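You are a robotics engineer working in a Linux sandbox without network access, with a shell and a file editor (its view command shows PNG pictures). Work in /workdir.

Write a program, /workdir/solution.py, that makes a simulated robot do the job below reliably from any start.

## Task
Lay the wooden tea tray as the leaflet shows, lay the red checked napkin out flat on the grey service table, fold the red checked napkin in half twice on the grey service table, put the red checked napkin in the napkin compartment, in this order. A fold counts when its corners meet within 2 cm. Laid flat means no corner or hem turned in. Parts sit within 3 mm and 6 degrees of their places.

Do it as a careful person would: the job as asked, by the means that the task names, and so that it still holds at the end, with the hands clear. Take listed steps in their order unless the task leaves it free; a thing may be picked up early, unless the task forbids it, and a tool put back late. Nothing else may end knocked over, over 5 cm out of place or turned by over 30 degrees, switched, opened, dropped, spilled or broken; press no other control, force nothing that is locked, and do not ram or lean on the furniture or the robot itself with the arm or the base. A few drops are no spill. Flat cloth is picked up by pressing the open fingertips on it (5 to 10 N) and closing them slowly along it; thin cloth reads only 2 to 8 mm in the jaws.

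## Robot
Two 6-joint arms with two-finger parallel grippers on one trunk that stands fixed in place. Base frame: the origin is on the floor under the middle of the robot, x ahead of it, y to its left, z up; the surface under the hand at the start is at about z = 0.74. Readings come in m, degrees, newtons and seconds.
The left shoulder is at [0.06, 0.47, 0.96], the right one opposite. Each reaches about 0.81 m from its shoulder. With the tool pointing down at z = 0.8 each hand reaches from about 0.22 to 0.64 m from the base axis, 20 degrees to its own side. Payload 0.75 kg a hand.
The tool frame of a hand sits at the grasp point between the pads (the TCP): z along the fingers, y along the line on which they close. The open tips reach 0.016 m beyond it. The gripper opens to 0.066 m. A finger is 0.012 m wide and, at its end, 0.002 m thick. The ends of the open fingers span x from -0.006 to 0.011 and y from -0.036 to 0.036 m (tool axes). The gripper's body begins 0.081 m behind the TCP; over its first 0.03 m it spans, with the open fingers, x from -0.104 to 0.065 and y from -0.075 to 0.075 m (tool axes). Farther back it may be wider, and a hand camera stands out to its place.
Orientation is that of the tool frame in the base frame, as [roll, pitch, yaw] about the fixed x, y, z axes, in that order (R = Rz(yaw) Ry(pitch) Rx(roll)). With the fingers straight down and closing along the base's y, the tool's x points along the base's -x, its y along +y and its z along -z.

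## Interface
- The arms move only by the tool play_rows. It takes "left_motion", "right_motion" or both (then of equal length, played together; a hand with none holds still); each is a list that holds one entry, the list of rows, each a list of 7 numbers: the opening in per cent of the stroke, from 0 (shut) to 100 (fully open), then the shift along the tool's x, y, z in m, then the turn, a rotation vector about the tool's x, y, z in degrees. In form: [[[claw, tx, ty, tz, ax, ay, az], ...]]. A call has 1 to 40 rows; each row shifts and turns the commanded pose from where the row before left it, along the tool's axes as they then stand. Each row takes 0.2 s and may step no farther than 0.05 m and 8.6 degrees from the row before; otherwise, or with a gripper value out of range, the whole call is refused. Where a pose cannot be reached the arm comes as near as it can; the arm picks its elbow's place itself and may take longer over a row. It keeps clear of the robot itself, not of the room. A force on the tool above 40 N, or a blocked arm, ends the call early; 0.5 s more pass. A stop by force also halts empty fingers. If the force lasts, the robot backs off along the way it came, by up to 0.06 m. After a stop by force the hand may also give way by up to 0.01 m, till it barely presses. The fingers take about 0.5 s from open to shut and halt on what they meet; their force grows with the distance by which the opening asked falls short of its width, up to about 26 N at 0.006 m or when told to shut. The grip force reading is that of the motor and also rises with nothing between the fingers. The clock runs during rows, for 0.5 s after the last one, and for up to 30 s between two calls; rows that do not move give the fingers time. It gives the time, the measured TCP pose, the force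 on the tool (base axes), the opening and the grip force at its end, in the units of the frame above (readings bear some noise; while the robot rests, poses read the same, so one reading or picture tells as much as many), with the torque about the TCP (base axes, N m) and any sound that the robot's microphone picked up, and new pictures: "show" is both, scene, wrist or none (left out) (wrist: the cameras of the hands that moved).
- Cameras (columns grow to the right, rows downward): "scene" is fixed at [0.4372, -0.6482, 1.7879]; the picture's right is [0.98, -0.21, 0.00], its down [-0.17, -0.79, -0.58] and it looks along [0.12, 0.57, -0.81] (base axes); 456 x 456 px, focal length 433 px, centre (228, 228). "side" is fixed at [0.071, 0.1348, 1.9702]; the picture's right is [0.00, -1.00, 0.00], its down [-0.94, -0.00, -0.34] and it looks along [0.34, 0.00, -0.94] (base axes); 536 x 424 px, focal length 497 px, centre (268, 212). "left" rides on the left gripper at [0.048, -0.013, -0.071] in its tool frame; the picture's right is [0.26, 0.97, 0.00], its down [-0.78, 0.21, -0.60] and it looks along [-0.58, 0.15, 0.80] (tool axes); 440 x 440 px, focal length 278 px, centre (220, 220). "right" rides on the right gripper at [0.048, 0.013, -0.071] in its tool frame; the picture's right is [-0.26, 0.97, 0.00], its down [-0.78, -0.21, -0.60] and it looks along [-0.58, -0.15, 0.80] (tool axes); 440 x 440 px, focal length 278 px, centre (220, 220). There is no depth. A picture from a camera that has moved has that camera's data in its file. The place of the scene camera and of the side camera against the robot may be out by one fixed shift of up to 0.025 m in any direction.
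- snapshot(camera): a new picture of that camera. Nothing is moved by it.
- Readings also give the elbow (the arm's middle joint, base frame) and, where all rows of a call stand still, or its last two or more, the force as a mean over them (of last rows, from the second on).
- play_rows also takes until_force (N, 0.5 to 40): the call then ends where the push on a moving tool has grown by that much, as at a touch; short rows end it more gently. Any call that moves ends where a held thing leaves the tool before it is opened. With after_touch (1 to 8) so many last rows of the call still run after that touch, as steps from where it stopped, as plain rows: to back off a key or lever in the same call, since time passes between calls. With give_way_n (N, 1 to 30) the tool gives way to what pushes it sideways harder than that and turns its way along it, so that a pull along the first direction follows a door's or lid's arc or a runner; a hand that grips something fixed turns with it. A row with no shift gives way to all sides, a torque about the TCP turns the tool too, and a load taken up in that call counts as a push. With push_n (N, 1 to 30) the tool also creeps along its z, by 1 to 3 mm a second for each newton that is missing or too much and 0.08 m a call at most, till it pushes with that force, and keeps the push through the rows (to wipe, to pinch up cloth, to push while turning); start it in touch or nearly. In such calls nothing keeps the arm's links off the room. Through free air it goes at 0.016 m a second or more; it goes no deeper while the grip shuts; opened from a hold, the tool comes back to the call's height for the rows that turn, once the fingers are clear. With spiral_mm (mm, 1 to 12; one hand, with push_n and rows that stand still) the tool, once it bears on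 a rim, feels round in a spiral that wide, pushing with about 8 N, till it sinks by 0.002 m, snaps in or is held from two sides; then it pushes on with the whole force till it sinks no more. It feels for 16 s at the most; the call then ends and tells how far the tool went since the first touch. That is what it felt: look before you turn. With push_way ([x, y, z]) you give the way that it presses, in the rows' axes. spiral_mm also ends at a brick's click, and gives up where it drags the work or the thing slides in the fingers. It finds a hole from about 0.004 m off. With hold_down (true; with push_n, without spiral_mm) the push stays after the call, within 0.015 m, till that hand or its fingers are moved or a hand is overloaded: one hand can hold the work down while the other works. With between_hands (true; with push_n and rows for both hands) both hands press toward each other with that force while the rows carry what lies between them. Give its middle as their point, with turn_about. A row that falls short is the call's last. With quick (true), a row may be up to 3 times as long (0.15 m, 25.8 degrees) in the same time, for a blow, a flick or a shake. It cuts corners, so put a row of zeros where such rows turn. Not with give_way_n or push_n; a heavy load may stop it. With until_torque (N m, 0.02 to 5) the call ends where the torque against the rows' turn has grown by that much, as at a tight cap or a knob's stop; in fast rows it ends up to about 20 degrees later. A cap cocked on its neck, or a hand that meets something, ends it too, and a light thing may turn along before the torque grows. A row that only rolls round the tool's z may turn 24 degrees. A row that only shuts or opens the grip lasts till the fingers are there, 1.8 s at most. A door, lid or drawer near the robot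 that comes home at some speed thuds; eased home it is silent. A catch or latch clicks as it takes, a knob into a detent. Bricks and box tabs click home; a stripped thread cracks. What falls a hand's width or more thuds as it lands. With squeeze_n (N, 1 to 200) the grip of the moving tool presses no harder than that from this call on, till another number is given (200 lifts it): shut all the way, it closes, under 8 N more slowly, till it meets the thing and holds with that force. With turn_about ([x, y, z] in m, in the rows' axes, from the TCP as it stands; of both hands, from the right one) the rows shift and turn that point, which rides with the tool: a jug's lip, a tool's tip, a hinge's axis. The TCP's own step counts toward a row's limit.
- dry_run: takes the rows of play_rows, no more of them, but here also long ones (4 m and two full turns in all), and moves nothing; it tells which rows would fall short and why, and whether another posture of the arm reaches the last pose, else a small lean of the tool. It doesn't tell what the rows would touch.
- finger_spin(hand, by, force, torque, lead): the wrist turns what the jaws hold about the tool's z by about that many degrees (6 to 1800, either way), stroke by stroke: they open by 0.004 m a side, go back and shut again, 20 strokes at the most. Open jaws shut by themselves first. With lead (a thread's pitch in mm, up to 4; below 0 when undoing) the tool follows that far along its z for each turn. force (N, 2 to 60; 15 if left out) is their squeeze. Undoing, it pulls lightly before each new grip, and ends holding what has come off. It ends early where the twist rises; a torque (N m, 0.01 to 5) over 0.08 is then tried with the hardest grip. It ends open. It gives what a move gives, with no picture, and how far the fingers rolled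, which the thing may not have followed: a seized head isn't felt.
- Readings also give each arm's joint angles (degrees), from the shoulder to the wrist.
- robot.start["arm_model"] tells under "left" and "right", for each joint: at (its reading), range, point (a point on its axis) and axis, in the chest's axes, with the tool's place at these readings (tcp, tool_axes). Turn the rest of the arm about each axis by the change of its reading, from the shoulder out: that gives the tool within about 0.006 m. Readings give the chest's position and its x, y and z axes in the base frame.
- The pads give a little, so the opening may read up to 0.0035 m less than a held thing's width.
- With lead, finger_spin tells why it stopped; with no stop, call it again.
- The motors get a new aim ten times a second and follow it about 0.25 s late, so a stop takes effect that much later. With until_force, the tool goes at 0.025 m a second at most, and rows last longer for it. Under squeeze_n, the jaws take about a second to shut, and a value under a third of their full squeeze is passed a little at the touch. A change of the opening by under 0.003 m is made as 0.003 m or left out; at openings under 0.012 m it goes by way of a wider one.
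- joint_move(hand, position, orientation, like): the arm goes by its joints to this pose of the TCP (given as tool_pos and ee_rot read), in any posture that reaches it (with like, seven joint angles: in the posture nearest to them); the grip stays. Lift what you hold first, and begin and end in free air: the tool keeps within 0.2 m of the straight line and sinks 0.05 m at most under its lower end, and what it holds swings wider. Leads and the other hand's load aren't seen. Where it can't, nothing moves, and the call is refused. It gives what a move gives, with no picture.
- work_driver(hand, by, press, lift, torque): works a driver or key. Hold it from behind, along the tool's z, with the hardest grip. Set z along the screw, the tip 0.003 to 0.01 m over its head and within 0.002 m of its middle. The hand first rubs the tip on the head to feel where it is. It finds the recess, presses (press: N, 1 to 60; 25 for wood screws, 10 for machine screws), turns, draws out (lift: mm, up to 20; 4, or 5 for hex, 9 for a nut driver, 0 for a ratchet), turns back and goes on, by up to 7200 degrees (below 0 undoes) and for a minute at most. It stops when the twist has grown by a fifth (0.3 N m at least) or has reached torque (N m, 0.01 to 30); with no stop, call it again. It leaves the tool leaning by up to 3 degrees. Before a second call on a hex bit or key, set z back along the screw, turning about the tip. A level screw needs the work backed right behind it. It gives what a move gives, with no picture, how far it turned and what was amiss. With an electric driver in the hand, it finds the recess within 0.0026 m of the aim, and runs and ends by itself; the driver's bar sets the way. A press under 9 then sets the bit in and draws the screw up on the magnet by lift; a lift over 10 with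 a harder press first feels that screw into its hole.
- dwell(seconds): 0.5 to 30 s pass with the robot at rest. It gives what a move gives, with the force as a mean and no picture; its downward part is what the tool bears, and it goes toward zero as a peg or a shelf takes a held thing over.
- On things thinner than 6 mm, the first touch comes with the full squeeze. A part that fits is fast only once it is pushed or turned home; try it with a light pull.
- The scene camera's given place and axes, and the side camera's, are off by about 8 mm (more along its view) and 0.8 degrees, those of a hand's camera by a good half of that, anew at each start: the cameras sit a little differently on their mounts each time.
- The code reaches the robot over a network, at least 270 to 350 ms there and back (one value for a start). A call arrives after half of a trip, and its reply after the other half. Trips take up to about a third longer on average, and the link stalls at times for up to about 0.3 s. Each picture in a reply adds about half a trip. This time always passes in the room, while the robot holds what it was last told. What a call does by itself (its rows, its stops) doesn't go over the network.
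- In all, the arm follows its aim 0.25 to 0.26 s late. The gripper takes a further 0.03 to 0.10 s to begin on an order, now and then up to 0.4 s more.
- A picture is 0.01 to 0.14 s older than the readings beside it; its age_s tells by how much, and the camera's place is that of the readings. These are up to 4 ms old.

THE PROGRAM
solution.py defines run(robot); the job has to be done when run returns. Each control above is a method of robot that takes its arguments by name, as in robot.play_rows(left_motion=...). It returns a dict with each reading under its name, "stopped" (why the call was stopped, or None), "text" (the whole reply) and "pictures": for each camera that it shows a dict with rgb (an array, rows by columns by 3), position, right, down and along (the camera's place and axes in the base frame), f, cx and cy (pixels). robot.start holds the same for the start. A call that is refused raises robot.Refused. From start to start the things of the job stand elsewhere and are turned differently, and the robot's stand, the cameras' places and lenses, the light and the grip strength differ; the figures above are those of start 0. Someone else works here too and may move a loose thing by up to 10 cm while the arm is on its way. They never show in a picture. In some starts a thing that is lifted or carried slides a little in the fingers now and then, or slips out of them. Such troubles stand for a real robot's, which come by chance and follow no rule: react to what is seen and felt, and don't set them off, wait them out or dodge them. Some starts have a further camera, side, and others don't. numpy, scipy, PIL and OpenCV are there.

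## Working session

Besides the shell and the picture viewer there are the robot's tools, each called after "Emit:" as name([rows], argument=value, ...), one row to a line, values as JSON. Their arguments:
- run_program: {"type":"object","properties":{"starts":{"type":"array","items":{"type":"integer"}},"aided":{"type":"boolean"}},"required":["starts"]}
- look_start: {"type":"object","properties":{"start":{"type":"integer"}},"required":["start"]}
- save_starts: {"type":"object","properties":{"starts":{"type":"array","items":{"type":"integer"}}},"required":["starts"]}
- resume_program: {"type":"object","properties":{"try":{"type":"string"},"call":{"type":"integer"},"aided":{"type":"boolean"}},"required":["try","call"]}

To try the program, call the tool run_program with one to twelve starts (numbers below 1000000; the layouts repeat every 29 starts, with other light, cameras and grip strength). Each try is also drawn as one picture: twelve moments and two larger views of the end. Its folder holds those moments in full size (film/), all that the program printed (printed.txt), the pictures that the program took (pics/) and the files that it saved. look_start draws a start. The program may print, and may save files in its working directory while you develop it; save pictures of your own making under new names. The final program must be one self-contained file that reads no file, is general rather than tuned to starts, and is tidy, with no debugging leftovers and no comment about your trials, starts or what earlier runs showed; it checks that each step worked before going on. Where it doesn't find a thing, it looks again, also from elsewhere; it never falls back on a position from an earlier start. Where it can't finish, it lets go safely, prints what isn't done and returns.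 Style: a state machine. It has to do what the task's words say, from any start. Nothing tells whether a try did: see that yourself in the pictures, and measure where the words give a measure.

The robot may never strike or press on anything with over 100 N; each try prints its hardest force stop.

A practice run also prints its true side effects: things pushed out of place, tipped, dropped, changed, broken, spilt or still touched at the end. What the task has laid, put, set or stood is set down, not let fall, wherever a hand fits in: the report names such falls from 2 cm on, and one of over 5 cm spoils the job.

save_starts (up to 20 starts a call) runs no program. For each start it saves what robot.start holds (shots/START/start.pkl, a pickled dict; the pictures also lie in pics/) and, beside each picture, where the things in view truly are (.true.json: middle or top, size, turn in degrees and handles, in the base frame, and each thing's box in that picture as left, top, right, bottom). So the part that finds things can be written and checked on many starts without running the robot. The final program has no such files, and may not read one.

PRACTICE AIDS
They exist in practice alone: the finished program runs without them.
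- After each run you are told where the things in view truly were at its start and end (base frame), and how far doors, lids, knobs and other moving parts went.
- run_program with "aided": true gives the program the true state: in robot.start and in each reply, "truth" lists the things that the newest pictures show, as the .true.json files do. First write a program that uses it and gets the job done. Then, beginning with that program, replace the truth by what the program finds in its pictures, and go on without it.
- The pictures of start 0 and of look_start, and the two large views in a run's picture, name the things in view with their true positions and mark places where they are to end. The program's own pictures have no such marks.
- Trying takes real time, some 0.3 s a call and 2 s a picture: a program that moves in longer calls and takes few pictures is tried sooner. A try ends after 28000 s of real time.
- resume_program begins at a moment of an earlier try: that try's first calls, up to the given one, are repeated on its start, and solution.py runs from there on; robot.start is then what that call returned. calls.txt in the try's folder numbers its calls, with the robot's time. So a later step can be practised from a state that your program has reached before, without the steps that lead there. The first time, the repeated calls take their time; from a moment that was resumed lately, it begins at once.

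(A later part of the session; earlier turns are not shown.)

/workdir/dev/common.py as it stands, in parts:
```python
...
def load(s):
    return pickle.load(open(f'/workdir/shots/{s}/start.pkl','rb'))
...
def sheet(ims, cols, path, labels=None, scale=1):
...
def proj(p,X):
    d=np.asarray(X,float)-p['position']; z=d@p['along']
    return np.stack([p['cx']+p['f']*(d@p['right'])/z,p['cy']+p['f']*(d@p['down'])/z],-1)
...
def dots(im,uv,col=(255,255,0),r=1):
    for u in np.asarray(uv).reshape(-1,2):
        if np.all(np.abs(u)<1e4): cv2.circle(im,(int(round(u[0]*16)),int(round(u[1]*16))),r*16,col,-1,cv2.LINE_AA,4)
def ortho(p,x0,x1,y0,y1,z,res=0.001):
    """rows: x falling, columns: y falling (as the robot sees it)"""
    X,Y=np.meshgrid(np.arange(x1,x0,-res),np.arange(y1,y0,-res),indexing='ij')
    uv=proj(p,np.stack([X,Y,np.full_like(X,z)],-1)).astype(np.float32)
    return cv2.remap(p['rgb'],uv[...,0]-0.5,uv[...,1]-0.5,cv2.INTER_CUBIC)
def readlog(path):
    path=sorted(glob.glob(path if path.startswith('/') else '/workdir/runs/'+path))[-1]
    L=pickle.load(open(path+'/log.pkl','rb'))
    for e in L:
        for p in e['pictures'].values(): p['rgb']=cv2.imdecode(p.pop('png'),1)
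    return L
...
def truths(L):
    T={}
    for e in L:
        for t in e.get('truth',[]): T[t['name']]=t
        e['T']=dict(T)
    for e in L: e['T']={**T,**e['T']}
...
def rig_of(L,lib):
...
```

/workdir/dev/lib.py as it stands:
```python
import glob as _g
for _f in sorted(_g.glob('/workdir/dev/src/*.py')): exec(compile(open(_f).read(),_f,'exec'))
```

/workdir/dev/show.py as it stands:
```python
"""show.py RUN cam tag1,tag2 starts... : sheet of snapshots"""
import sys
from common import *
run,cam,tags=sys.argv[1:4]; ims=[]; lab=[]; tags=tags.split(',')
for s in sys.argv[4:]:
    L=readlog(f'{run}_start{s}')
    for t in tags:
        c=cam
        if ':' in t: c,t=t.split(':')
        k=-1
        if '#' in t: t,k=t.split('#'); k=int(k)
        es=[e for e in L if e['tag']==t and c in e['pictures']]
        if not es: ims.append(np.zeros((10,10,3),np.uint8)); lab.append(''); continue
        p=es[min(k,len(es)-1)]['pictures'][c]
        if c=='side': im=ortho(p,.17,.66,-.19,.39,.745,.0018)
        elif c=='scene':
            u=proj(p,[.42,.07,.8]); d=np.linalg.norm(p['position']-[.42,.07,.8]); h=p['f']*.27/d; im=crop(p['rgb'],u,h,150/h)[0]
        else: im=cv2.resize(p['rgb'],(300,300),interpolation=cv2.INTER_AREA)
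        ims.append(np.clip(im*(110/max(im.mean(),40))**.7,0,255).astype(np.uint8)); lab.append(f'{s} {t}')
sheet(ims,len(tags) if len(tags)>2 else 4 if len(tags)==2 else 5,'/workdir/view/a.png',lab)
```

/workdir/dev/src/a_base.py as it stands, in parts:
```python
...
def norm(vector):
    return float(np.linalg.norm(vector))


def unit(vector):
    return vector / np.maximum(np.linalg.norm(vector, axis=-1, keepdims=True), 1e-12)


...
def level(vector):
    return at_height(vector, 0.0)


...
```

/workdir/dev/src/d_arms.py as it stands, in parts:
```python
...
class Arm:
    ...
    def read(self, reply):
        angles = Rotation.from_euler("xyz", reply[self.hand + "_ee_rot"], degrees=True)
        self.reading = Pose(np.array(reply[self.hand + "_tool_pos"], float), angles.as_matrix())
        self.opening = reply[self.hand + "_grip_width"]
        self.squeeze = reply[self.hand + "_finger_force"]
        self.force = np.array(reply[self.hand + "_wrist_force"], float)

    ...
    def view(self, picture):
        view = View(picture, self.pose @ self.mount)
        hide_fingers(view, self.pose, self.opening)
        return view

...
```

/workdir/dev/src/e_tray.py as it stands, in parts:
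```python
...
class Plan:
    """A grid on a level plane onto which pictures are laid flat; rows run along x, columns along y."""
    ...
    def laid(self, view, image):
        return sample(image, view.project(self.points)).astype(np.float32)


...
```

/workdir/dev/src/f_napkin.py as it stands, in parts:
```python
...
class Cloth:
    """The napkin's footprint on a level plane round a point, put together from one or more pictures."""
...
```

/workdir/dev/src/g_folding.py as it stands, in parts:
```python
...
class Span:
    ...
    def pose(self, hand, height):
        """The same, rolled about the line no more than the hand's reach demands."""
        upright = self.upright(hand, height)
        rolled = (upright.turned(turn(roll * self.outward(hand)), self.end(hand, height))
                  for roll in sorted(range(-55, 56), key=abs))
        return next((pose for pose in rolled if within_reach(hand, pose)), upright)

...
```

```bash
cd /workdir/dev; for k in 8 9 15 17 21 25 37 38 44 46 50 54; do echo "== $k $(head -1 ../runs/014_start$k/out.txt|cut -c27-)"; grep "^R\|^F2 axis\|STOP\|NOREACH\|lifted" ../runs/014_start$k/out.txt | cut -c1-130| sed 's/^R //'; done
```

```text
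== 8  8 4 22
F1 hang sep 293 w 20 23 | 313,10,151 -10,12,144 -12,-5,148 310,-3,145 | max (14, 17)
F1 base sep 291 w 20 23 | 313,144 -11,141 -15,139 309,135 | max (9, 5)
F1 tension sep 295 w 20 23 | 316,143 -9,141 -13,135 309,133 | max (12, 7)
F1 done -15,166 -2,-158 5,-161 -5,161 | max 328 top 0.755
F2 axis 2.0 lean 8 strip 9
== 9  8 10 15
F1 hang sep 296 w 24 20 | 315,-17,142 -7,9,142 -11,1,146 308,-25,136 | max (12, 10)
F1 base sep 293 w 24 20 | 315,135 -9,134 -14,135 309,129 | max (9, 5)
F1 tension sep 297 w 24 20 | 318,136 -7,139 -12,133 310,127 | max (12, 9)
F1 done -12,168 -5,-156 2,-162 -2,162 | max 329 top 0.756
F2 axis 0.8 lean 8 strip 11
F2 hang sep 132 w 24 28 | -3,42,137 -11,-27,126 4,-22,150 8,35,133 | max 71
F2 base sep 133 w 24 28 | 7,146 2,115 14,145 17,134 | max 32
F2 mid sep 132 w 24 28 | -7,133 -4,104 7,140 9,126 | max 38
F2 roll sep 133 w 24 28 | -6,140 15,127 13,152 12,135 | max 25
F2 out sep 130 w 24 24 | -15,135 -4,119 4,151 4,131 | max 33
F2 in sep 131 w 24 24 | -20,-116 -3,-134 -2,-149 2,-118 | max 38
F2 tension sep 140 w 24 24 | 8,142 15,116 25,150 19,130 | max 36
F2 done -15,1 -6,-25 4,10 -4,-10 | max 36 top 0.773
  lifted r z23.2 r0.0 w1.6 f33 F-3 | 
C done -24,-23 -3,-22 3,13 -3,-14 | max 45 top 0.768
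== 15  8 20 30
F1 hang sep 296 w 16 22 | 316,-5,144 -7,10,141 -10,0,145 311,-15,138 | max (13, 11)
F1 base sep 292 w 16 22 | 317,133 -5,139 -9,140 313,122 | max (11, 4)
F1 tension sep 298 w 19 22 | 321,132 -3,141 -8,134 315,122 | max (13, 9)
F1 done -11,167 -7,-156 1,-161 -1,161 | max 328 top 0.756
F2 axis 0.3 lean 8 strip 8
F2 hang sep 126 w 19 35 | -13,8,152 -2,-7,147 2,-6,153 -9,6,151 | max 20
F2 base sep 128 w 22 35 | -18,142 1,130 7,140 -10,142 | max 25
F2 mid sep 127 w 22 32 | -16,144 3,128 10,138 -7,144 | max 27
F2 roll sep 125 w 22 32 | -14,145 8,138 13,146 -5,150 | max 27
F2 out sep 123 w 22 32 | -22,141 -6,130 -1,140 -14,143 | max 21
F2 in sep 127 w 22 35 | -16,-139 3,-145 7,-150 -2,-143 | max 26
F2 tension sep 132 w 22 29 | -15,141 5,128 5,137 -7,143 | max 24
F2 done -17,3 7,-12 7,-3 -7,3 | max 27 top 0.769
  lifted r z21.1 r-0.6 w3.5 f6 F2 | 
C done -28,-23 4,-3 6,-2 -6,1 | max 42 top 0.771
== 17  15 4 15
F1 hang sep 287 w 25 22 | 310,-4,143 -12,8,140 -12,2,144 307,-4,138 | max (6, 7)
F1 base sep 283 w 25 22 | 309,142 -13,139 -16,141 308,134 | max (8, 4)
F1 tension sep 290 w 25 22 | 315,141 -9,143 -14,136 307,134 | max (10, 9)
F1 done -12,167 -1,-156 7,-161 -6,161 | max 329 top 0.755
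F2 axis 1.7 lean 8 strip 8
F2 hang sep 119 w 22 17 | -16,5,146 -26,-16,134 46,-46,171 45,28,171 | max 92
F2 base sep 122 w 25 17 | -16,133 -25,114 67,152 57,160 | max 99
F2 mid sep 125 w 25 17 | -18,130 -27,109 62,152 73,127 | max 101
F2 roll sep 125 w 25 17 | -16,138 -20,120 73,151 77,140 | max 99
F2 out sep 119 w 25 6 | -32,131 -2,138 97,176 65,139 | max 136
F2 in sep 123 w 25 6 | -11,-133 20,-157 142,-176 99,-103 | max 159
F2 tension sep 125 w 25 6 | -23,127 3,130 103,99 85,163 | max 129
F2 done -128,-4 -99,-2 16,-38 -16,38 | max 148 top 0.771
  lifted r z24.1 r-0.0 w1.7 f33 F-2 | 
C done -99,-59 -89,-49 17,5 -17,-5 | max 133 top 0.781
== 21  8 10 22
F1 hang sep 293 w 16 24 | 317,-19,136 -6,6,141 -4,2,143 315,-19,128 | max (8, 4)
F1 base sep 293 w 16 24 | 320,129 -3,140 -4,139 318,120 | max (9, 2)
F1 tension sep 296 w 16 24 | 323,129 -1,141 -5,135 317,123 | max (8, 7)
F1 done -8,167 -6,-157 2,-161 -2,161 | max 328 top 0.755
F2 axis 0.6 lean 8 strip 10
== 25  8 20 22
F1 hang sep 290 w 24 24 | 318,-2,146 -6,-3,145 -9,-5,146 311,-11,140 | max (13, 4)
F1 base sep 285 w 24 24 | 320,133 -3,140 -8,140 295,110 | max (34, 5)
F1 tension sep 294 w 24 24 | 322,131 -1,137 -5,139 299,110 | max (31, 4)
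F1 done -13,174 -8,-148 -9,-152 9,152 | max 327 top 0.754
F2 axis 1.1 lean 8 strip 14
F2 hang sep 117 w 24 18 | 31,43,152 0,-24,139 -26,-18,129 30,7,135 | max 86
F2 base sep 119 w 24 18 | 21,161 10,135 -19,130 37,137 | max 56
F2 mid sep 119 w 24 18 | 19,155 25,132 -20,132 36,134 | max 56
F2 roll sep 122 w 24 18 | 20,156 32,140 -17,137 36,134 | max 53
F2 out sep 113 w 24 18 | 15,148 17,127 -18,129 32,126 | max 50
F2 in sep 121 w 24 18 | 6,-122 34,-161 -23,-130 34,-118 | max 65
F2 tension sep 122 w 24 18 | 24,153 33,133 -14,132 41,133 | max 55
F2 done 10,20 19,1 -28,0 27,0 | max 55 top 0.769
  lifted r z22.0 r-0.6 w9.0 f19 F1 | 
C done 1,-6 29,9 -20,-8 20,8 | max 52 top 0.773
== 37  8 4 30
F1 hang sep 298 w 16 19 | 317,-11,144 -5,10,143 -8,1,146 310,-18,138 | max (12, 10)
F1 base sep 295 w 16 19 | 318,133 -5,138 -11,136 294,112 | max (32, 6)
F1 tension sep 299 w 16 19 | 320,134 -3,142 -10,135 295,111 | max (34, 10)
F1 done -17,176 -15,-147 -7,-152 7,152 | max 329 top 0.756
F2 axis 0.2 lean 8 strip 9
== 38  15 10 30
F1 hang sep 289 w 18 19 | 315,-3,145 -7,8,143 -9,0,147 306,-4,142 | max (9, 9)
F1 base sep 285 w 18 19 | 316,140 -9,141 -13,137 310,130 | max (11, 6)
F1 tension sep 290 w 18 19 | 320,140 -4,143 -7,138 310,130 | max (13, 5)
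F1 done -10,166 -5,-156 0,-158 0,158 | max 325 top 0.756
F2 axis 0.9 lean 8 strip 6
F2 hang sep 126 w 16 38 | -7,17,151 -5,-40,135 8,-8,153 7,20,151 | max 63
F2 base sep 132 w 16 40 | -24,140 19,128 17,140 -1,145 | max 45
F2 mid sep 131 w 16 36 | -16,141 4,123 9,139 11,143 | max 28
F2 roll sep 133 w 16 35 | -16,144 9,135 11,148 12,150 | max 29
F2 out sep 126 w 16 20 | -23,141 -5,128 3,146 7,150 | max 31
F2 in sep 129 w 17 20 | -22,-127 -10,-134 1,-146 13,-141 | max 38
F2 tension sep 136 w 16 20 | -23,138 -1,124 4,139 3,143 | max 27
F2 done -28,-3 -4,-16 1,-2 -1,2 | max 29 top 0.773
  lifted r z20.4 r-0.7 w2.8 f6 F-0 | 
C done -35,-19 -4,-13 1,-1 -1,1 | max 40 top 0.77
== 44  15 20 15
F1 hang sep 286 w 22 19 | 312,-4,150 -10,9,142 -10,5,147 307,-9,146 | max (8, 6)
F1 base sep 285 w 22 19 | 316,139 -8,142 -13,134 307,137 | max (9, 9)
F1 tension sep 287 w 22 19 | 318,139 -5,142 -12,132 308,136 | max (10, 12)
F1 done -9,169 -3,-155 7,-159 -7,159 | max 328 top 0.757
F2 axis 0.8 lean 8 strip 8
F2 hang sep 119 w 16 30 | -9,18,151 5,-23,149 7,-23,155 1,18,148 | max 44
F2 base sep 120 w 16 32 | -10,148 11,134 23,144 5,142 | max 33
F2 mid sep 118 w 18 29 | -15,144 1,126 21,141 2,139 | max 36
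F2 roll sep 120 w 16 29 | -10,149 12,141 28,150 9,143 | max 38
F2 out sep 116 w 16 18 | -17,146 -9,132 11,148 -2,140 | max 28
F2 in sep 117 w 18 18 | -27,-129 -11,-137 2,-143 -2,-126 | max 32
F2 tension sep 124 w 18 18 | -18,143 1,129 21,143 4,138 | max 39
F2 done -34,3 -11,-13 9,3 -9,-3 | max 42 top 0.766
  lifted r z20.5 r-0.5 w3.4 f8 F1 | 
C done -32,2 -8,-1 9,1 -9,-1 | max 41 top 0.77
== 46  15 4 22
F1 hang sep 291 w 23 23 | 312,1,148 -11,13,140 -10,3,144 305,-2,144 | max (8, 11)
F1 base sep 290 w 23 23 | 316,143 -8,144 -14,137 308,138 | max (10, 9)
F1 tension sep 294 w 23 23 | 320,140 -4,145 -10,138 311,134 | max (10, 9)
F1 done -8,168 -5,-156 2,-160 -2,160 | max 329 top 0.755
F2 axis 0.3 lean 8 strip 8
F2 hang sep 117 w 18 26 | -20,28,140 -20,-13,137 -13,-15,148 -6,25,142 | max 45
F2 base sep 119 w 18 25 | -19,142 -16,109 0,130 -6,141 | max 33
F2 mid sep 118 w 19 25 | -19,137 -23,108 -9,133 -4,134 | max 32
F2 roll sep 121 w 18 25 | -20,141 -29,118 -14,143 -5,143 | max 34
F2 out sep 117 w 18 24 | -13,150 -20,127 -6,153 3,148 | max 32
F2 in sep 112 w 18 24 | -21,-126 -19,-133 -18,-143 13,-132 | max 34
F2 tension sep 124 w 18 25 | -14,140 -13,122 2,144 7,142 | max 28
F2 done -18,-7 -12,-25 -2,1 2,-1 | max 28 top 0.772
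  lifted r z26.2 r0.1 w1.7 f32 F-3 | 
C done -23,-17 -15,-21 -3,0 3,0 | max 30 top 0.773
== 50  15 10 15
F1 hang sep 282 w 18 22 | 309,-5,152 -12,15,138 -15,6,140 301,-4,147 | max (9, 10)
F1 base sep 283 w 18 22 | 315,142 -9,139 -16,131 308,135 | max (11, 10)
F1 tension sep 288 w 18 22 | 318,143 -6,141 -13,129 310,135 | max (11, 14)
F1 done -16,168 -4,-154 9,-162 -8,162 | max 331 top 0.757
F2 axis 2.2 lean 8 strip 9
F2 hang sep 133 w 20 16 | -16,20,142 1,-20,141 2,-20,144 -7,20,141 | max 44
F2 base sep 136 w 20 16 | -14,145 7,133 12,143 -3,144 | max 26
F2 mid sep 133 w 20 16 | -18,145 0,132 3,137 -6,142 | max 22
F2 roll sep 134 w 20 16 | -12,150 1,140 3,144 0,148 | max 16
F2 out sep 131 w 22 16 | -14,147 -2,138 0,143 -1,146 | max 15
F2 in sep 133 w 24 16 | -12,-128 2,-146 2,-144 11,-140 | max 26
F2 tension sep 140 w 20 16 | 0,147 10,133 10,140 11,143 | max 17
F2 done -13,4 -1,-9 1,-2 -1,2 | max 18 top 0.761
  lifted r z25.2 r-0.0 w2.4 f33 F-2 | 
C done -14,4 3,-5 1,-2 -1,2 | max 18 top 0.766
== 54  15 20 30
F1 hang sep 285 w 23 23 | 315,-6,142 -5,7,141 -8,-3,143 313,-9,137 | max (7, 10)
F1 base sep 284 w 23 23 | 317,137 -6,141 -8,142 315,133 | max (5, 2)
F1 tension sep 289 w 23 21 | 320,135 -2,142 -6,138 314,133 | max (6, 6)
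F1 done -6,166 -2,-156 3,-160 -3,160 | max 327 top 0.755
F2 axis 0.8 lean 8 strip 9
F2 hang sep 122 w 18 39 | -16,-2,142 -9,-8,141 -2,-8,149 -7,-6,147 | max 17
F2 base sep 124 w 18 39 | -14,144 0,132 10,144 -5,147 | max 24
F2 mid sep 126 w 18 39 | -16,142 -3,128 9,143 -3,147 | max 25
F2 roll sep 124 w 18 39 | -15,145 -1,140 4,148 0,150 | max 19
F2 out sep 125 w 18 36 | -11,141 -3,130 6,144 2,144 | max 17
F2 in sep 123 w 18 36 | -12,-131 -1,-141 0,-146 9,-143 | max 25
F2 tension sep 130 w 18 34 | -17,141 5,131 9,142 -4,145 | max 26
F2 done -19,-4 4,-12 6,-2 -6,2 | max 25 top 0.761
  lifted r z19.8 r-0.4 w3.1 f4 F-0 | 
C done -31,-19 3,-11 6,-1 -6,1 | max 42 top 0.768
```

```bash
cd /workdir/dev; cat > /tmp/c.py <<'E'
import sys; sys.path.insert(0,'/workdir/dev')
from common import *
from lib import *
for run,ks in(('011',(9,15,17,44)),('012',(17,50,54)),('014',(9,15,38,44,46,50,54))):
  for s in ks:
    L=readlog(f'{run}_start{s}'); truths(L); rig=rig_of(L,globals()); C=lambda e:np.array(e['T']['red checked napkin']['own_corners'])
    sw=[e for e in L if e['tag']=='sweep']; 
    if not sw: continue
    def tip(e): rig['right'].read(e); return rig['right'].pose(TIP+[0,0,0]),rig['right'].opening
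    pr=[e for e in sw if 'push_n' in e['kw']]; (p0,w0),(p1,w1)=tip(pr[0]),tip(pr[-1])
    C0=C([e for e in L if e['tag']=='F2 done'][-1]); o=f'{run}-{s} inner finger dy {1000*(p1[1]+w1/2-p0[1]-w0/2):.0f} z {1000*(p0[2]-.74):.1f} w {w1*1000:.1f}/{sw[-1]["right_grip_width"]*1000:.1f}'
    for name,e in (('shut',pr[-1]),('lift',sw[-1]),('done',L[-1])):
        D=C(e)-C0
        if name=='done': D-=D[2:].mean(0)
        o+=f' {name} '+' '.join('%d,%d'%tuple(np.round(d[:2]*1000)) for d in D)
    print(o)
E
python3 /tmp/c.py; python3 show.py 014 right "sweep#0,sweep#1,sweep#2,sweep#3,scene:F2 done,C done" 15 44 50
```

```text
011-9 inner finger dy -5 z 3.8 w 3.2/2.8 shut -3,-11 -1,-4 -1,-3 0,-5 lift -3,-9 1,-2 1,-1 1,-3 done -13,-21 3,12 -1,2 1,-2
011-15 inner finger dy -2 z 3.7 w 2.6/1.6 shut -5,-4 -1,3 -1,3 -1,3 lift -5,-4 -1,3 -1,3 -1,4 done -11,-22 1,1 -1,1 1,-1
011-17 inner finger dy -1 z 0.1 w 8.7/8.4 shut -10,-10 -6,-9 -8,-7 -9,-9 lift -12,-14 -6,-8 -8,-6 -9,-8 done -9,-22 3,3 0,2 0,-2
011-44 inner finger dy -1 z 4.0 w 8.9/8.5 shut -3,-7 -2,-5 -3,-5 -3,-6 lift -3,-7 -3,-6 -3,-6 -4,-7 done 0,-6 5,0 0,2 0,-2
012-17 inner finger dy -4 z 0.3 w 9.0/2.5 shut -19,-15 -8,-8 -10,-9 -11,-7 lift -20,-21 -9,-7 -10,-10 -11,-12 done -12,-10 3,11 -1,2 1,-2
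012-50 inner finger dy -0 z -0.3 w 10.0/9.2 shut 2,0 2,0 3,1 2,0 lift 2,-2 2,2 3,2 2,0 done -3,-9 6,13 0,4 0,-4
012-54 inner finger dy -2 z 1.1 w 3.4/3.4 shut -2,-8 -2,-4 -2,-4 -1,-4 lift -2,-5 -1,-2 -1,-2 -1,-3 done 2,-6 1,5 -3,3 3,-3
014-9 inner finger dy -6 z 3.8 w 1.6/1.6 shut -5,-8 -3,-1 -4,-2 -4,-5 lift -4,-5 -2,2 -2,1 -3,-2 done -10,-23 3,3 -1,3 1,-3
014-15 inner finger dy -0 z 3.9 w 4.5/3.5 shut -11,-15 -6,-2 -6,-3 -7,-4 lift -11,-15 -6,-2 -6,-3 -6,-4 done -12,-25 -3,10 -1,1 1,-1
014-38 inner finger dy -1 z 4.1 w 3.2/2.8 shut -5,-11 -3,-2 -4,-2 -4,-2 lift -5,-11 -3,-2 -4,-2 -4,-2 done -7,-16 0,4 0,1 0,-1
014-44 inner finger dy -1 z 3.9 w 4.2/3.4 shut 0,-5 -1,-2 -1,-2 -1,-2 lift 1,-4 -1,-2 0,-2 0,-2 done 1,-1 3,12 0,-2 0,2
014-46 inner finger dy -4 z -0.2 w 3.1/1.7 shut -3,-3 -2,7 -2,7 -2,7 lift -3,2 -2,10 -1,10 -1,9 done -5,-11 -3,4 -1,-1 1,1
014-50 inner finger dy 1 z -0.2 w 6.0/2.4 shut -1,-2 -1,-3 -2,-2 -1,-3 lift 0,-5 0,-7 -1,-6 0,-6 done -1,0 3,4 0,0 0,0
014-54 inner finger dy -1 z 1.3 w 3.4/3.1 shut -2,-7 -2,-1 -2,0 -2,-2 lift -2,-6 -1,-1 -1,0 -2,-1 done -12,-16 -1,1 0,1 0,-1
```

View /workdir/view/a.png

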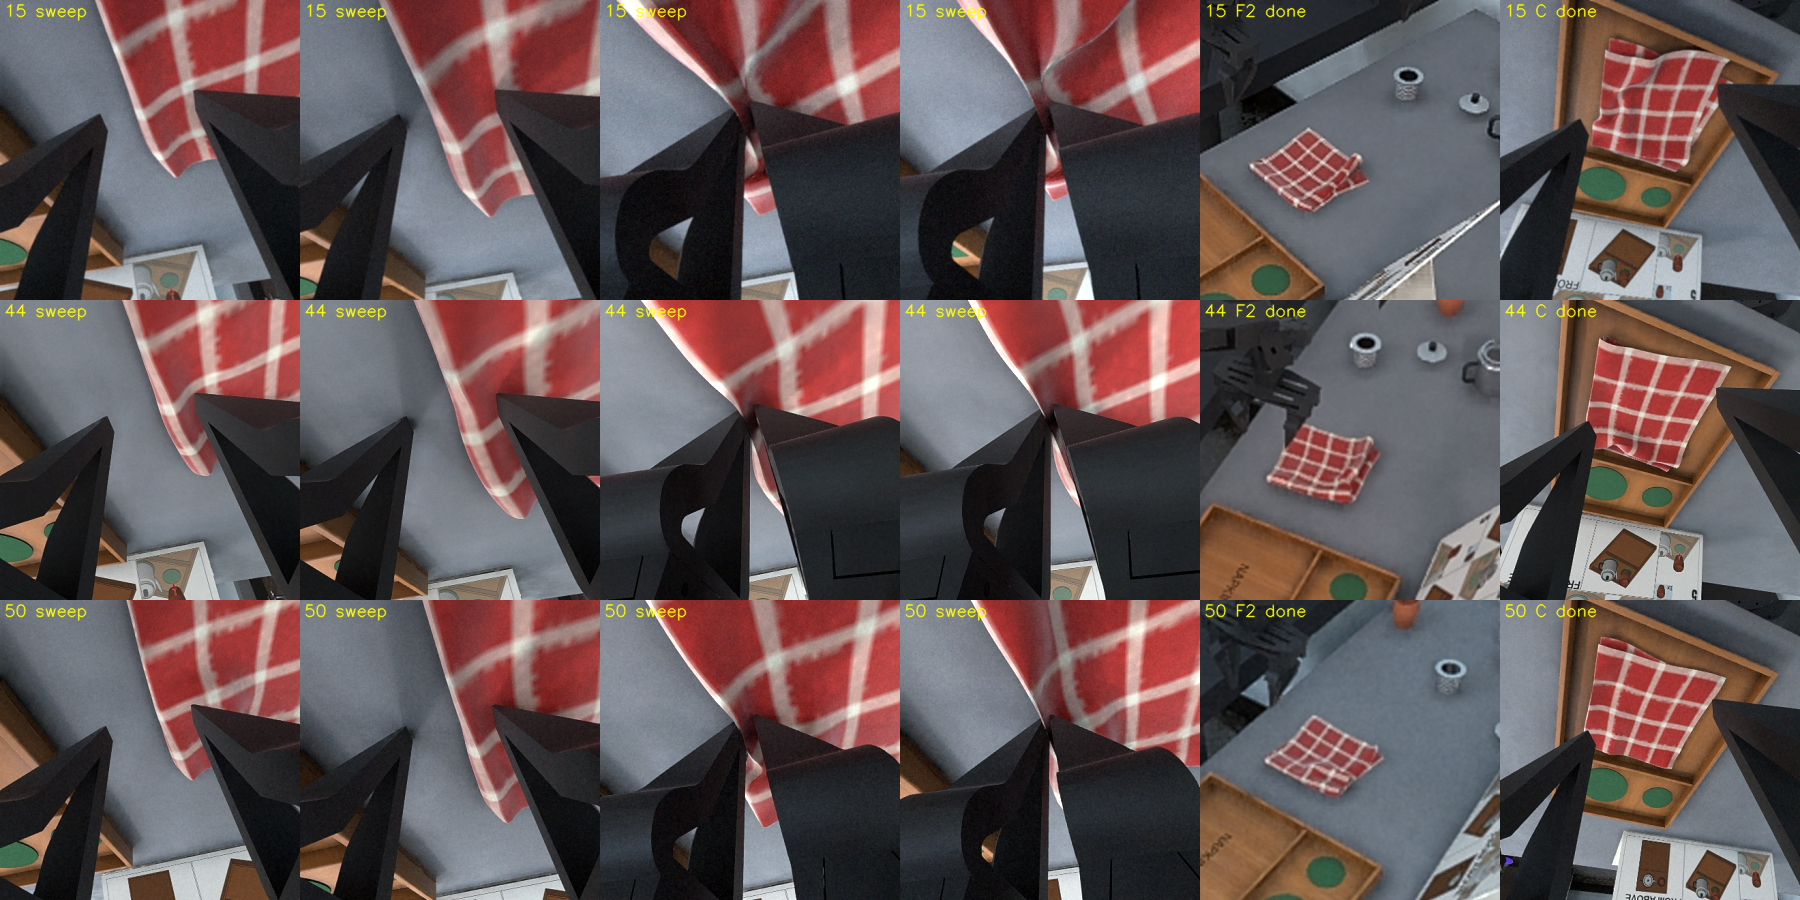

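```bash
cd /workdir/dev; python3 -c "
from common import *
ims=[];lab=[]
for k in (8,9,3,21,25,17):
    s=load(k)
    for c in ('scene','side'):
        if c in s['pictures']:
            p=s['pictures'][c]; im=np.clip(p['rgb']*1.5,0,255).astype(np.uint8)
            for x in (0,.1,.2): dots(im,proj(p,[[x,y,.8] for y in np.arange(-.3,.31,.05)]),(255,255,0))
            ims.append(im); lab.append(f'{k} {c}')
sheet(ims[:8],4,'/workdir/view/a.png',lab)
"
```

```text
(no output)
```

View /workdir/view/a.png

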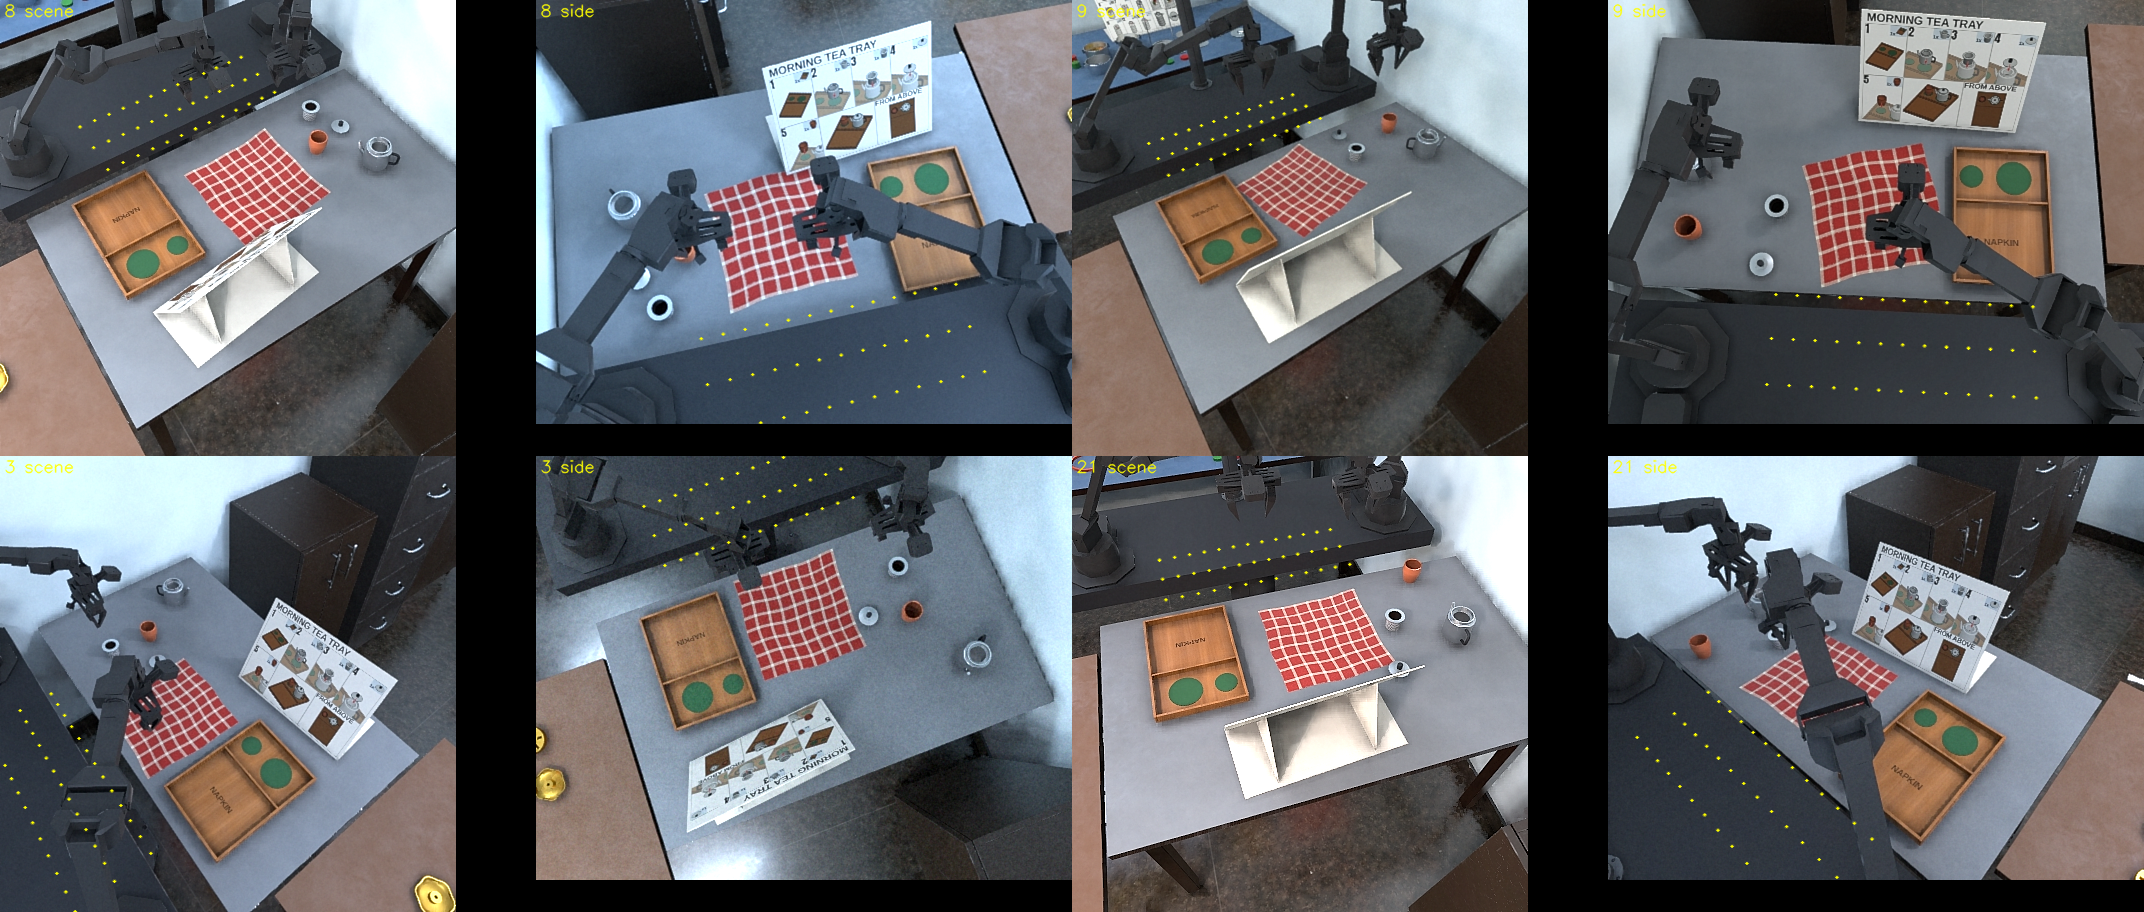

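```bash
cd /workdir/dev; cat > /tmp/o.py <<'E'
import sys; sys.path.insert(0,'/workdir/dev')
from common import *
from lib import *
ims=[]
for s in (9,21,25,50):
    L=readlog(f'014_start{s}'); truths(L); rig=rig_of(L,globals())
    e=[e for e in L if e['tag']=='start' and e['call']=='play_rows' and len(e['pictures'])==2][-1]; V=[]
    for h in HANDS: rig[h].read(e); V.append(rig[h].view(e['pictures'][h]))
    cl=Cloth(V,np.array([.42,.05,0])); C=np.array(e['T']['red checked napkin']['own_corners']); print(s,'corner err',[np.round((cl.corners[np.argmin(np.linalg.norm(cl.corners-c,axis=1))]-c)[:2]*1000).tolist() for c in C])
    for i in range(4):
        a,b=C[i],C[(i+1)%4]; u=unit(level(b-a)); n=np.cross(u,UP); t=(cl.rim-a)@u; d=(cl.rim-a)@n
        print(' edge',i,(i+1)%4,[int(round(1000*np.median(d[(abs(t-x)<.006)&(abs(d)<.03)]))) for x in np.arange(.012,.32,.02)])
    e=[e for e in L if e['tag']=='F1 done' and e['call']=='play_rows' and len(e['pictures'])==2][-1]
    for h in HANDS:
        rig[h].read(e); v=rig[h].view(e['pictures'][h]); N=e['T']['red checked napkin']; c=np.array(N['centre'])
        P=Plan(c[:2]-[.11,.19],c[:2]+[.11,.19],.0008,.742); im=np.dstack([P.laid(v,v.rgb[...,k].astype(np.float32)) for k in range(3)])
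        ims.append(np.clip(im*(115/im.mean())**.8,0,255).astype(np.uint8)[::-1,::-1])
for k in (8,9):
    p=load(k)['pictures']['side']; ims.append(np.clip(ortho(p,.05,.27,-.19,.19,.833,.0008)*2.,0,255).astype(np.uint8))
    p=load(k)['pictures']['scene']; ims.append(np.clip(ortho(p,.05,.27,-.19,.19,.833,.0008)*2.,0,255).astype(np.uint8))
sheet(ims,4,'/workdir/view/a.png')
E
python3 /tmp/o.py
```

```text
9 corner err [[-0.0, 3.0], [-3.0, 3.0], [-1.0, 2.0], [-0.0, 2.0]]
numpy/_core/fromnumeric.py:3860: RuntimeWarning: Mean of empty slice.
  return _methods._mean(a, axis=axis, dtype=dtype,
numpy/_core/_methods.py:144: RuntimeWarning: invalid value encountered in scalar divide
  ret = ret.dtype.type(ret / rcount)
Traceback (most recent call last):
  File "/tmp/o.py", line 12, in <module>
    print(' edge',i,(i+1)%4,[int(round(1000*np.median(d[(abs(t-x)<.006)&(abs(d)<.03)]))) for x in np.arange(.012,.32,.02)])
                                 ~~~~~^^^^^^^^^^^^^^^^^^^^^^^^^^^^^^^^^^^^^^^^^^^^^^^^^
ValueError: cannot convert float NaN to integer
```

View /workdir/view/a.png

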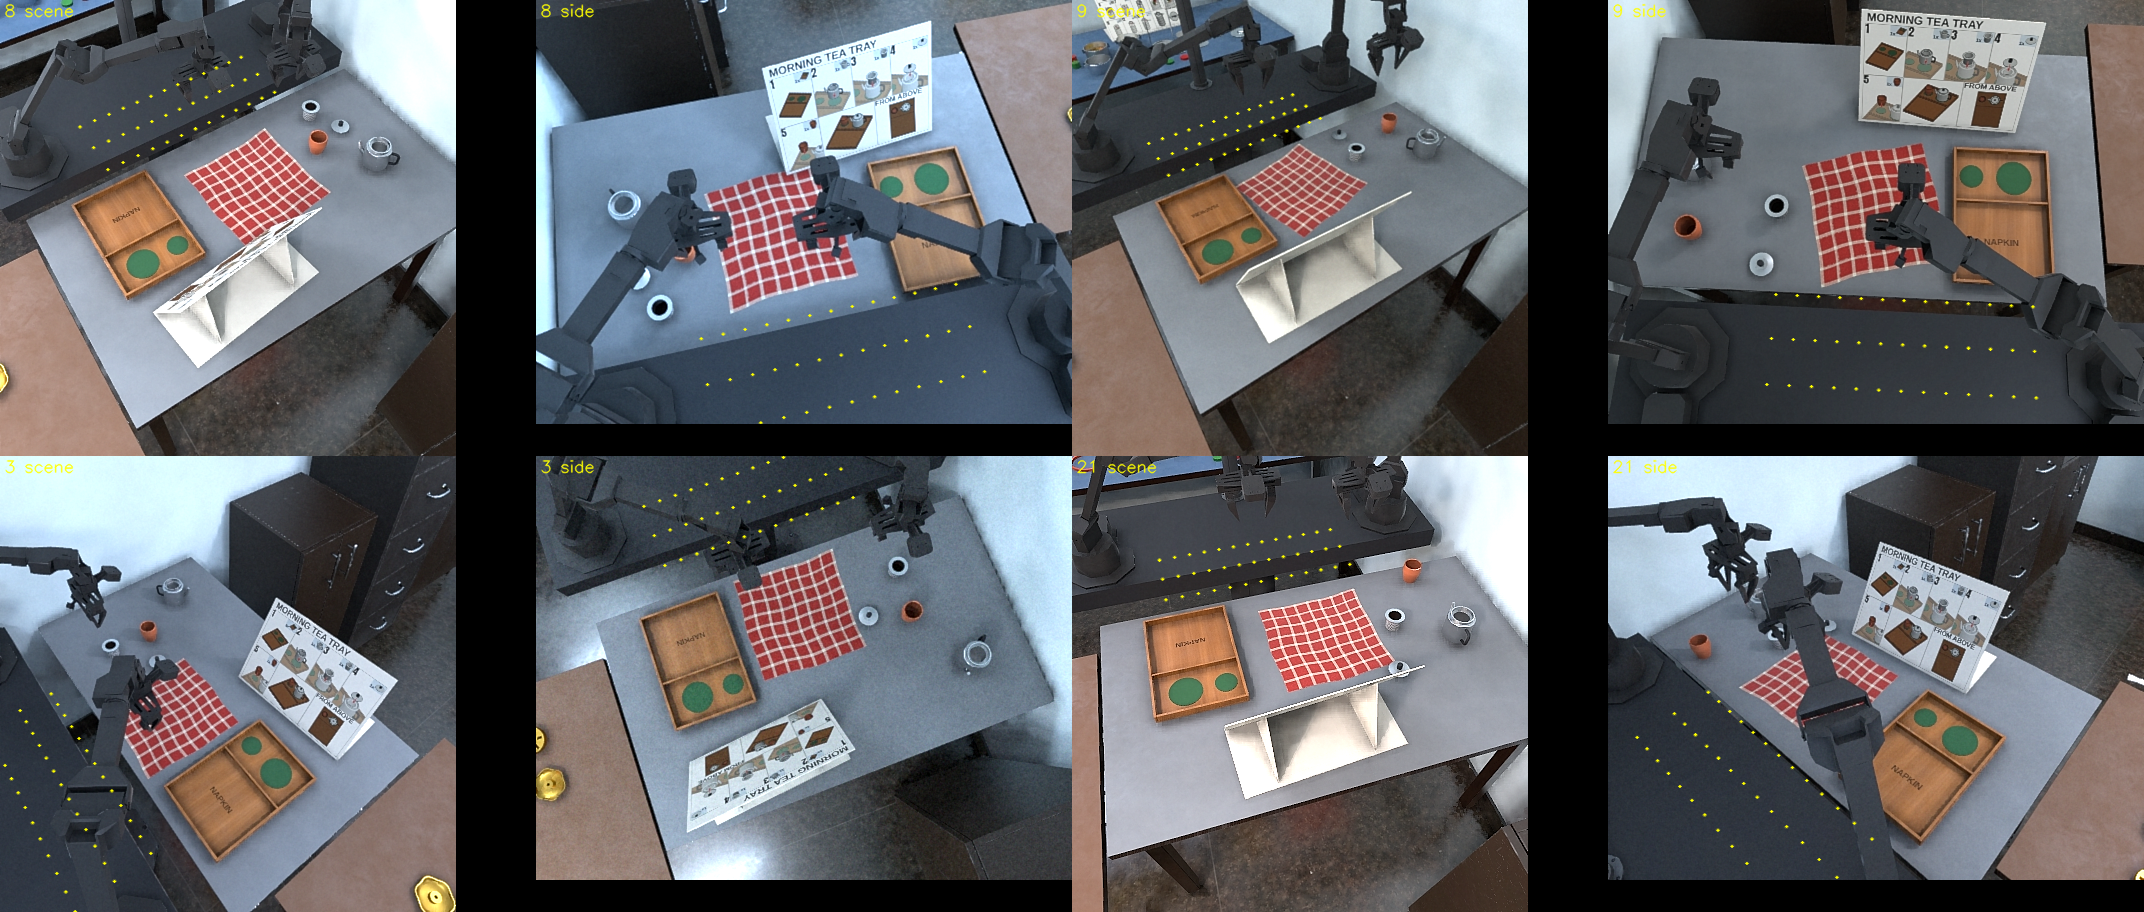

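```bash
cd /workdir/dev; sed -i 's/int(round(1000\*np.median(d\[(abs(t-x)<.006)&(abs(d)<.03)\])))/int(np.nan_to_num(np.round(1000*np.median(d[(abs(t-x)<.006)\&(abs(d)<.03)])),nan=99))/' /tmp/o.py; python3 -W ignore /tmp/o.py && echo OK
```

```text
9 corner err [[-0.0, 3.0], [-3.0, 3.0], [-1.0, 2.0], [-0.0, 2.0]]
 edge 0 1 [-2, -4, -7, -10, -19, 99, 99, 99, 99, -26, -6, -4, -2, 0, 2, -4]
 edge 1 2 [-4, -4, -4, -4, -3, 0, 2, 4, 4, 3, 2, 0, -1, -2, -2, -3]
 edge 2 3 [-1, -1, -1, -2, -6, -12, -12, 7, 8, 7, 5, 3, 1, 1, 1, 0]
 edge 3 0 [0, -2, -5, -7, -8, -7, -6, -4, -4, -4, -4, -5, -3, -2, 0, 1]
21 corner err [[2.0, -10.0], [5.0, -3.0], [2.0, -3.0], [16.0, -6.0]]
 edge 0 1 [-14, -4, -7, -10, -12, -13, -12, -9, -10, 99, 99, 99, 99, 99, -10, -3]
 edge 1 2 [2, 3, 2, 2, 3, 5, 7, 9, 9, 8, 7, 5, 4, 3, 2, 2]
 edge 2 3 [2, 0, 0, -2, -7, 2, 7, 7, 7, 5, 3, 1, -1, -1, 10, 4]
 edge 3 0 [-4, -7, -9, -11, -12, -12, -11, -9, -9, -10, -9, -11, -15, -15, -13, -11]
25 corner err [[-4.0, -4.0], [3.0, -4.0], [2.0, -4.0], [-5.0, -4.0]]
 edge 0 1 [-12, -1, -4, -7, -10, -10, -10, -8, -9, -13, -23, 99, 99, 99, 99, -1]
 edge 1 2 [-9, 2, 2, 2, 3, 5, 7, 9, 10, 10, 8, 6, 5, 4, 4, 4]
 edge 2 3 [2, 2, 2, 0, -3, -1, 0, -12, -6, 3, 6, -1, -2, -3, -3, -13]
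 edge 3 0 [-6, -8, -10, -13, -13, -13, -12, -11, -10, -10, -11, -11, -11, -10, -8, -8]
50 corner err [[3.0, -8.0], [5.0, -2.0], [3.0, -3.0], [3.0, 0.0]]
 edge 0 1 [-14, -4, -7, -10, -12, -13, -12, -11, -11, -23, -29, 99, 99, 99, 99, -2]
 edge 1 2 [-7, -8, 2, 2, 3, 5, 7, 9, 9, 9, 7, 6, 4, 4, 3, 4]
 edge 2 3 [3, 4, 3, -6, -8, 3, 7, 10, 10, 10, 8, 6, 4, 3, 4, 3]
 edge 3 0 [-2, -4, -7, -9, -9, -9, -8, -6, -6, -7, -7, -9, -14, -13, -11, -10]
OK
```

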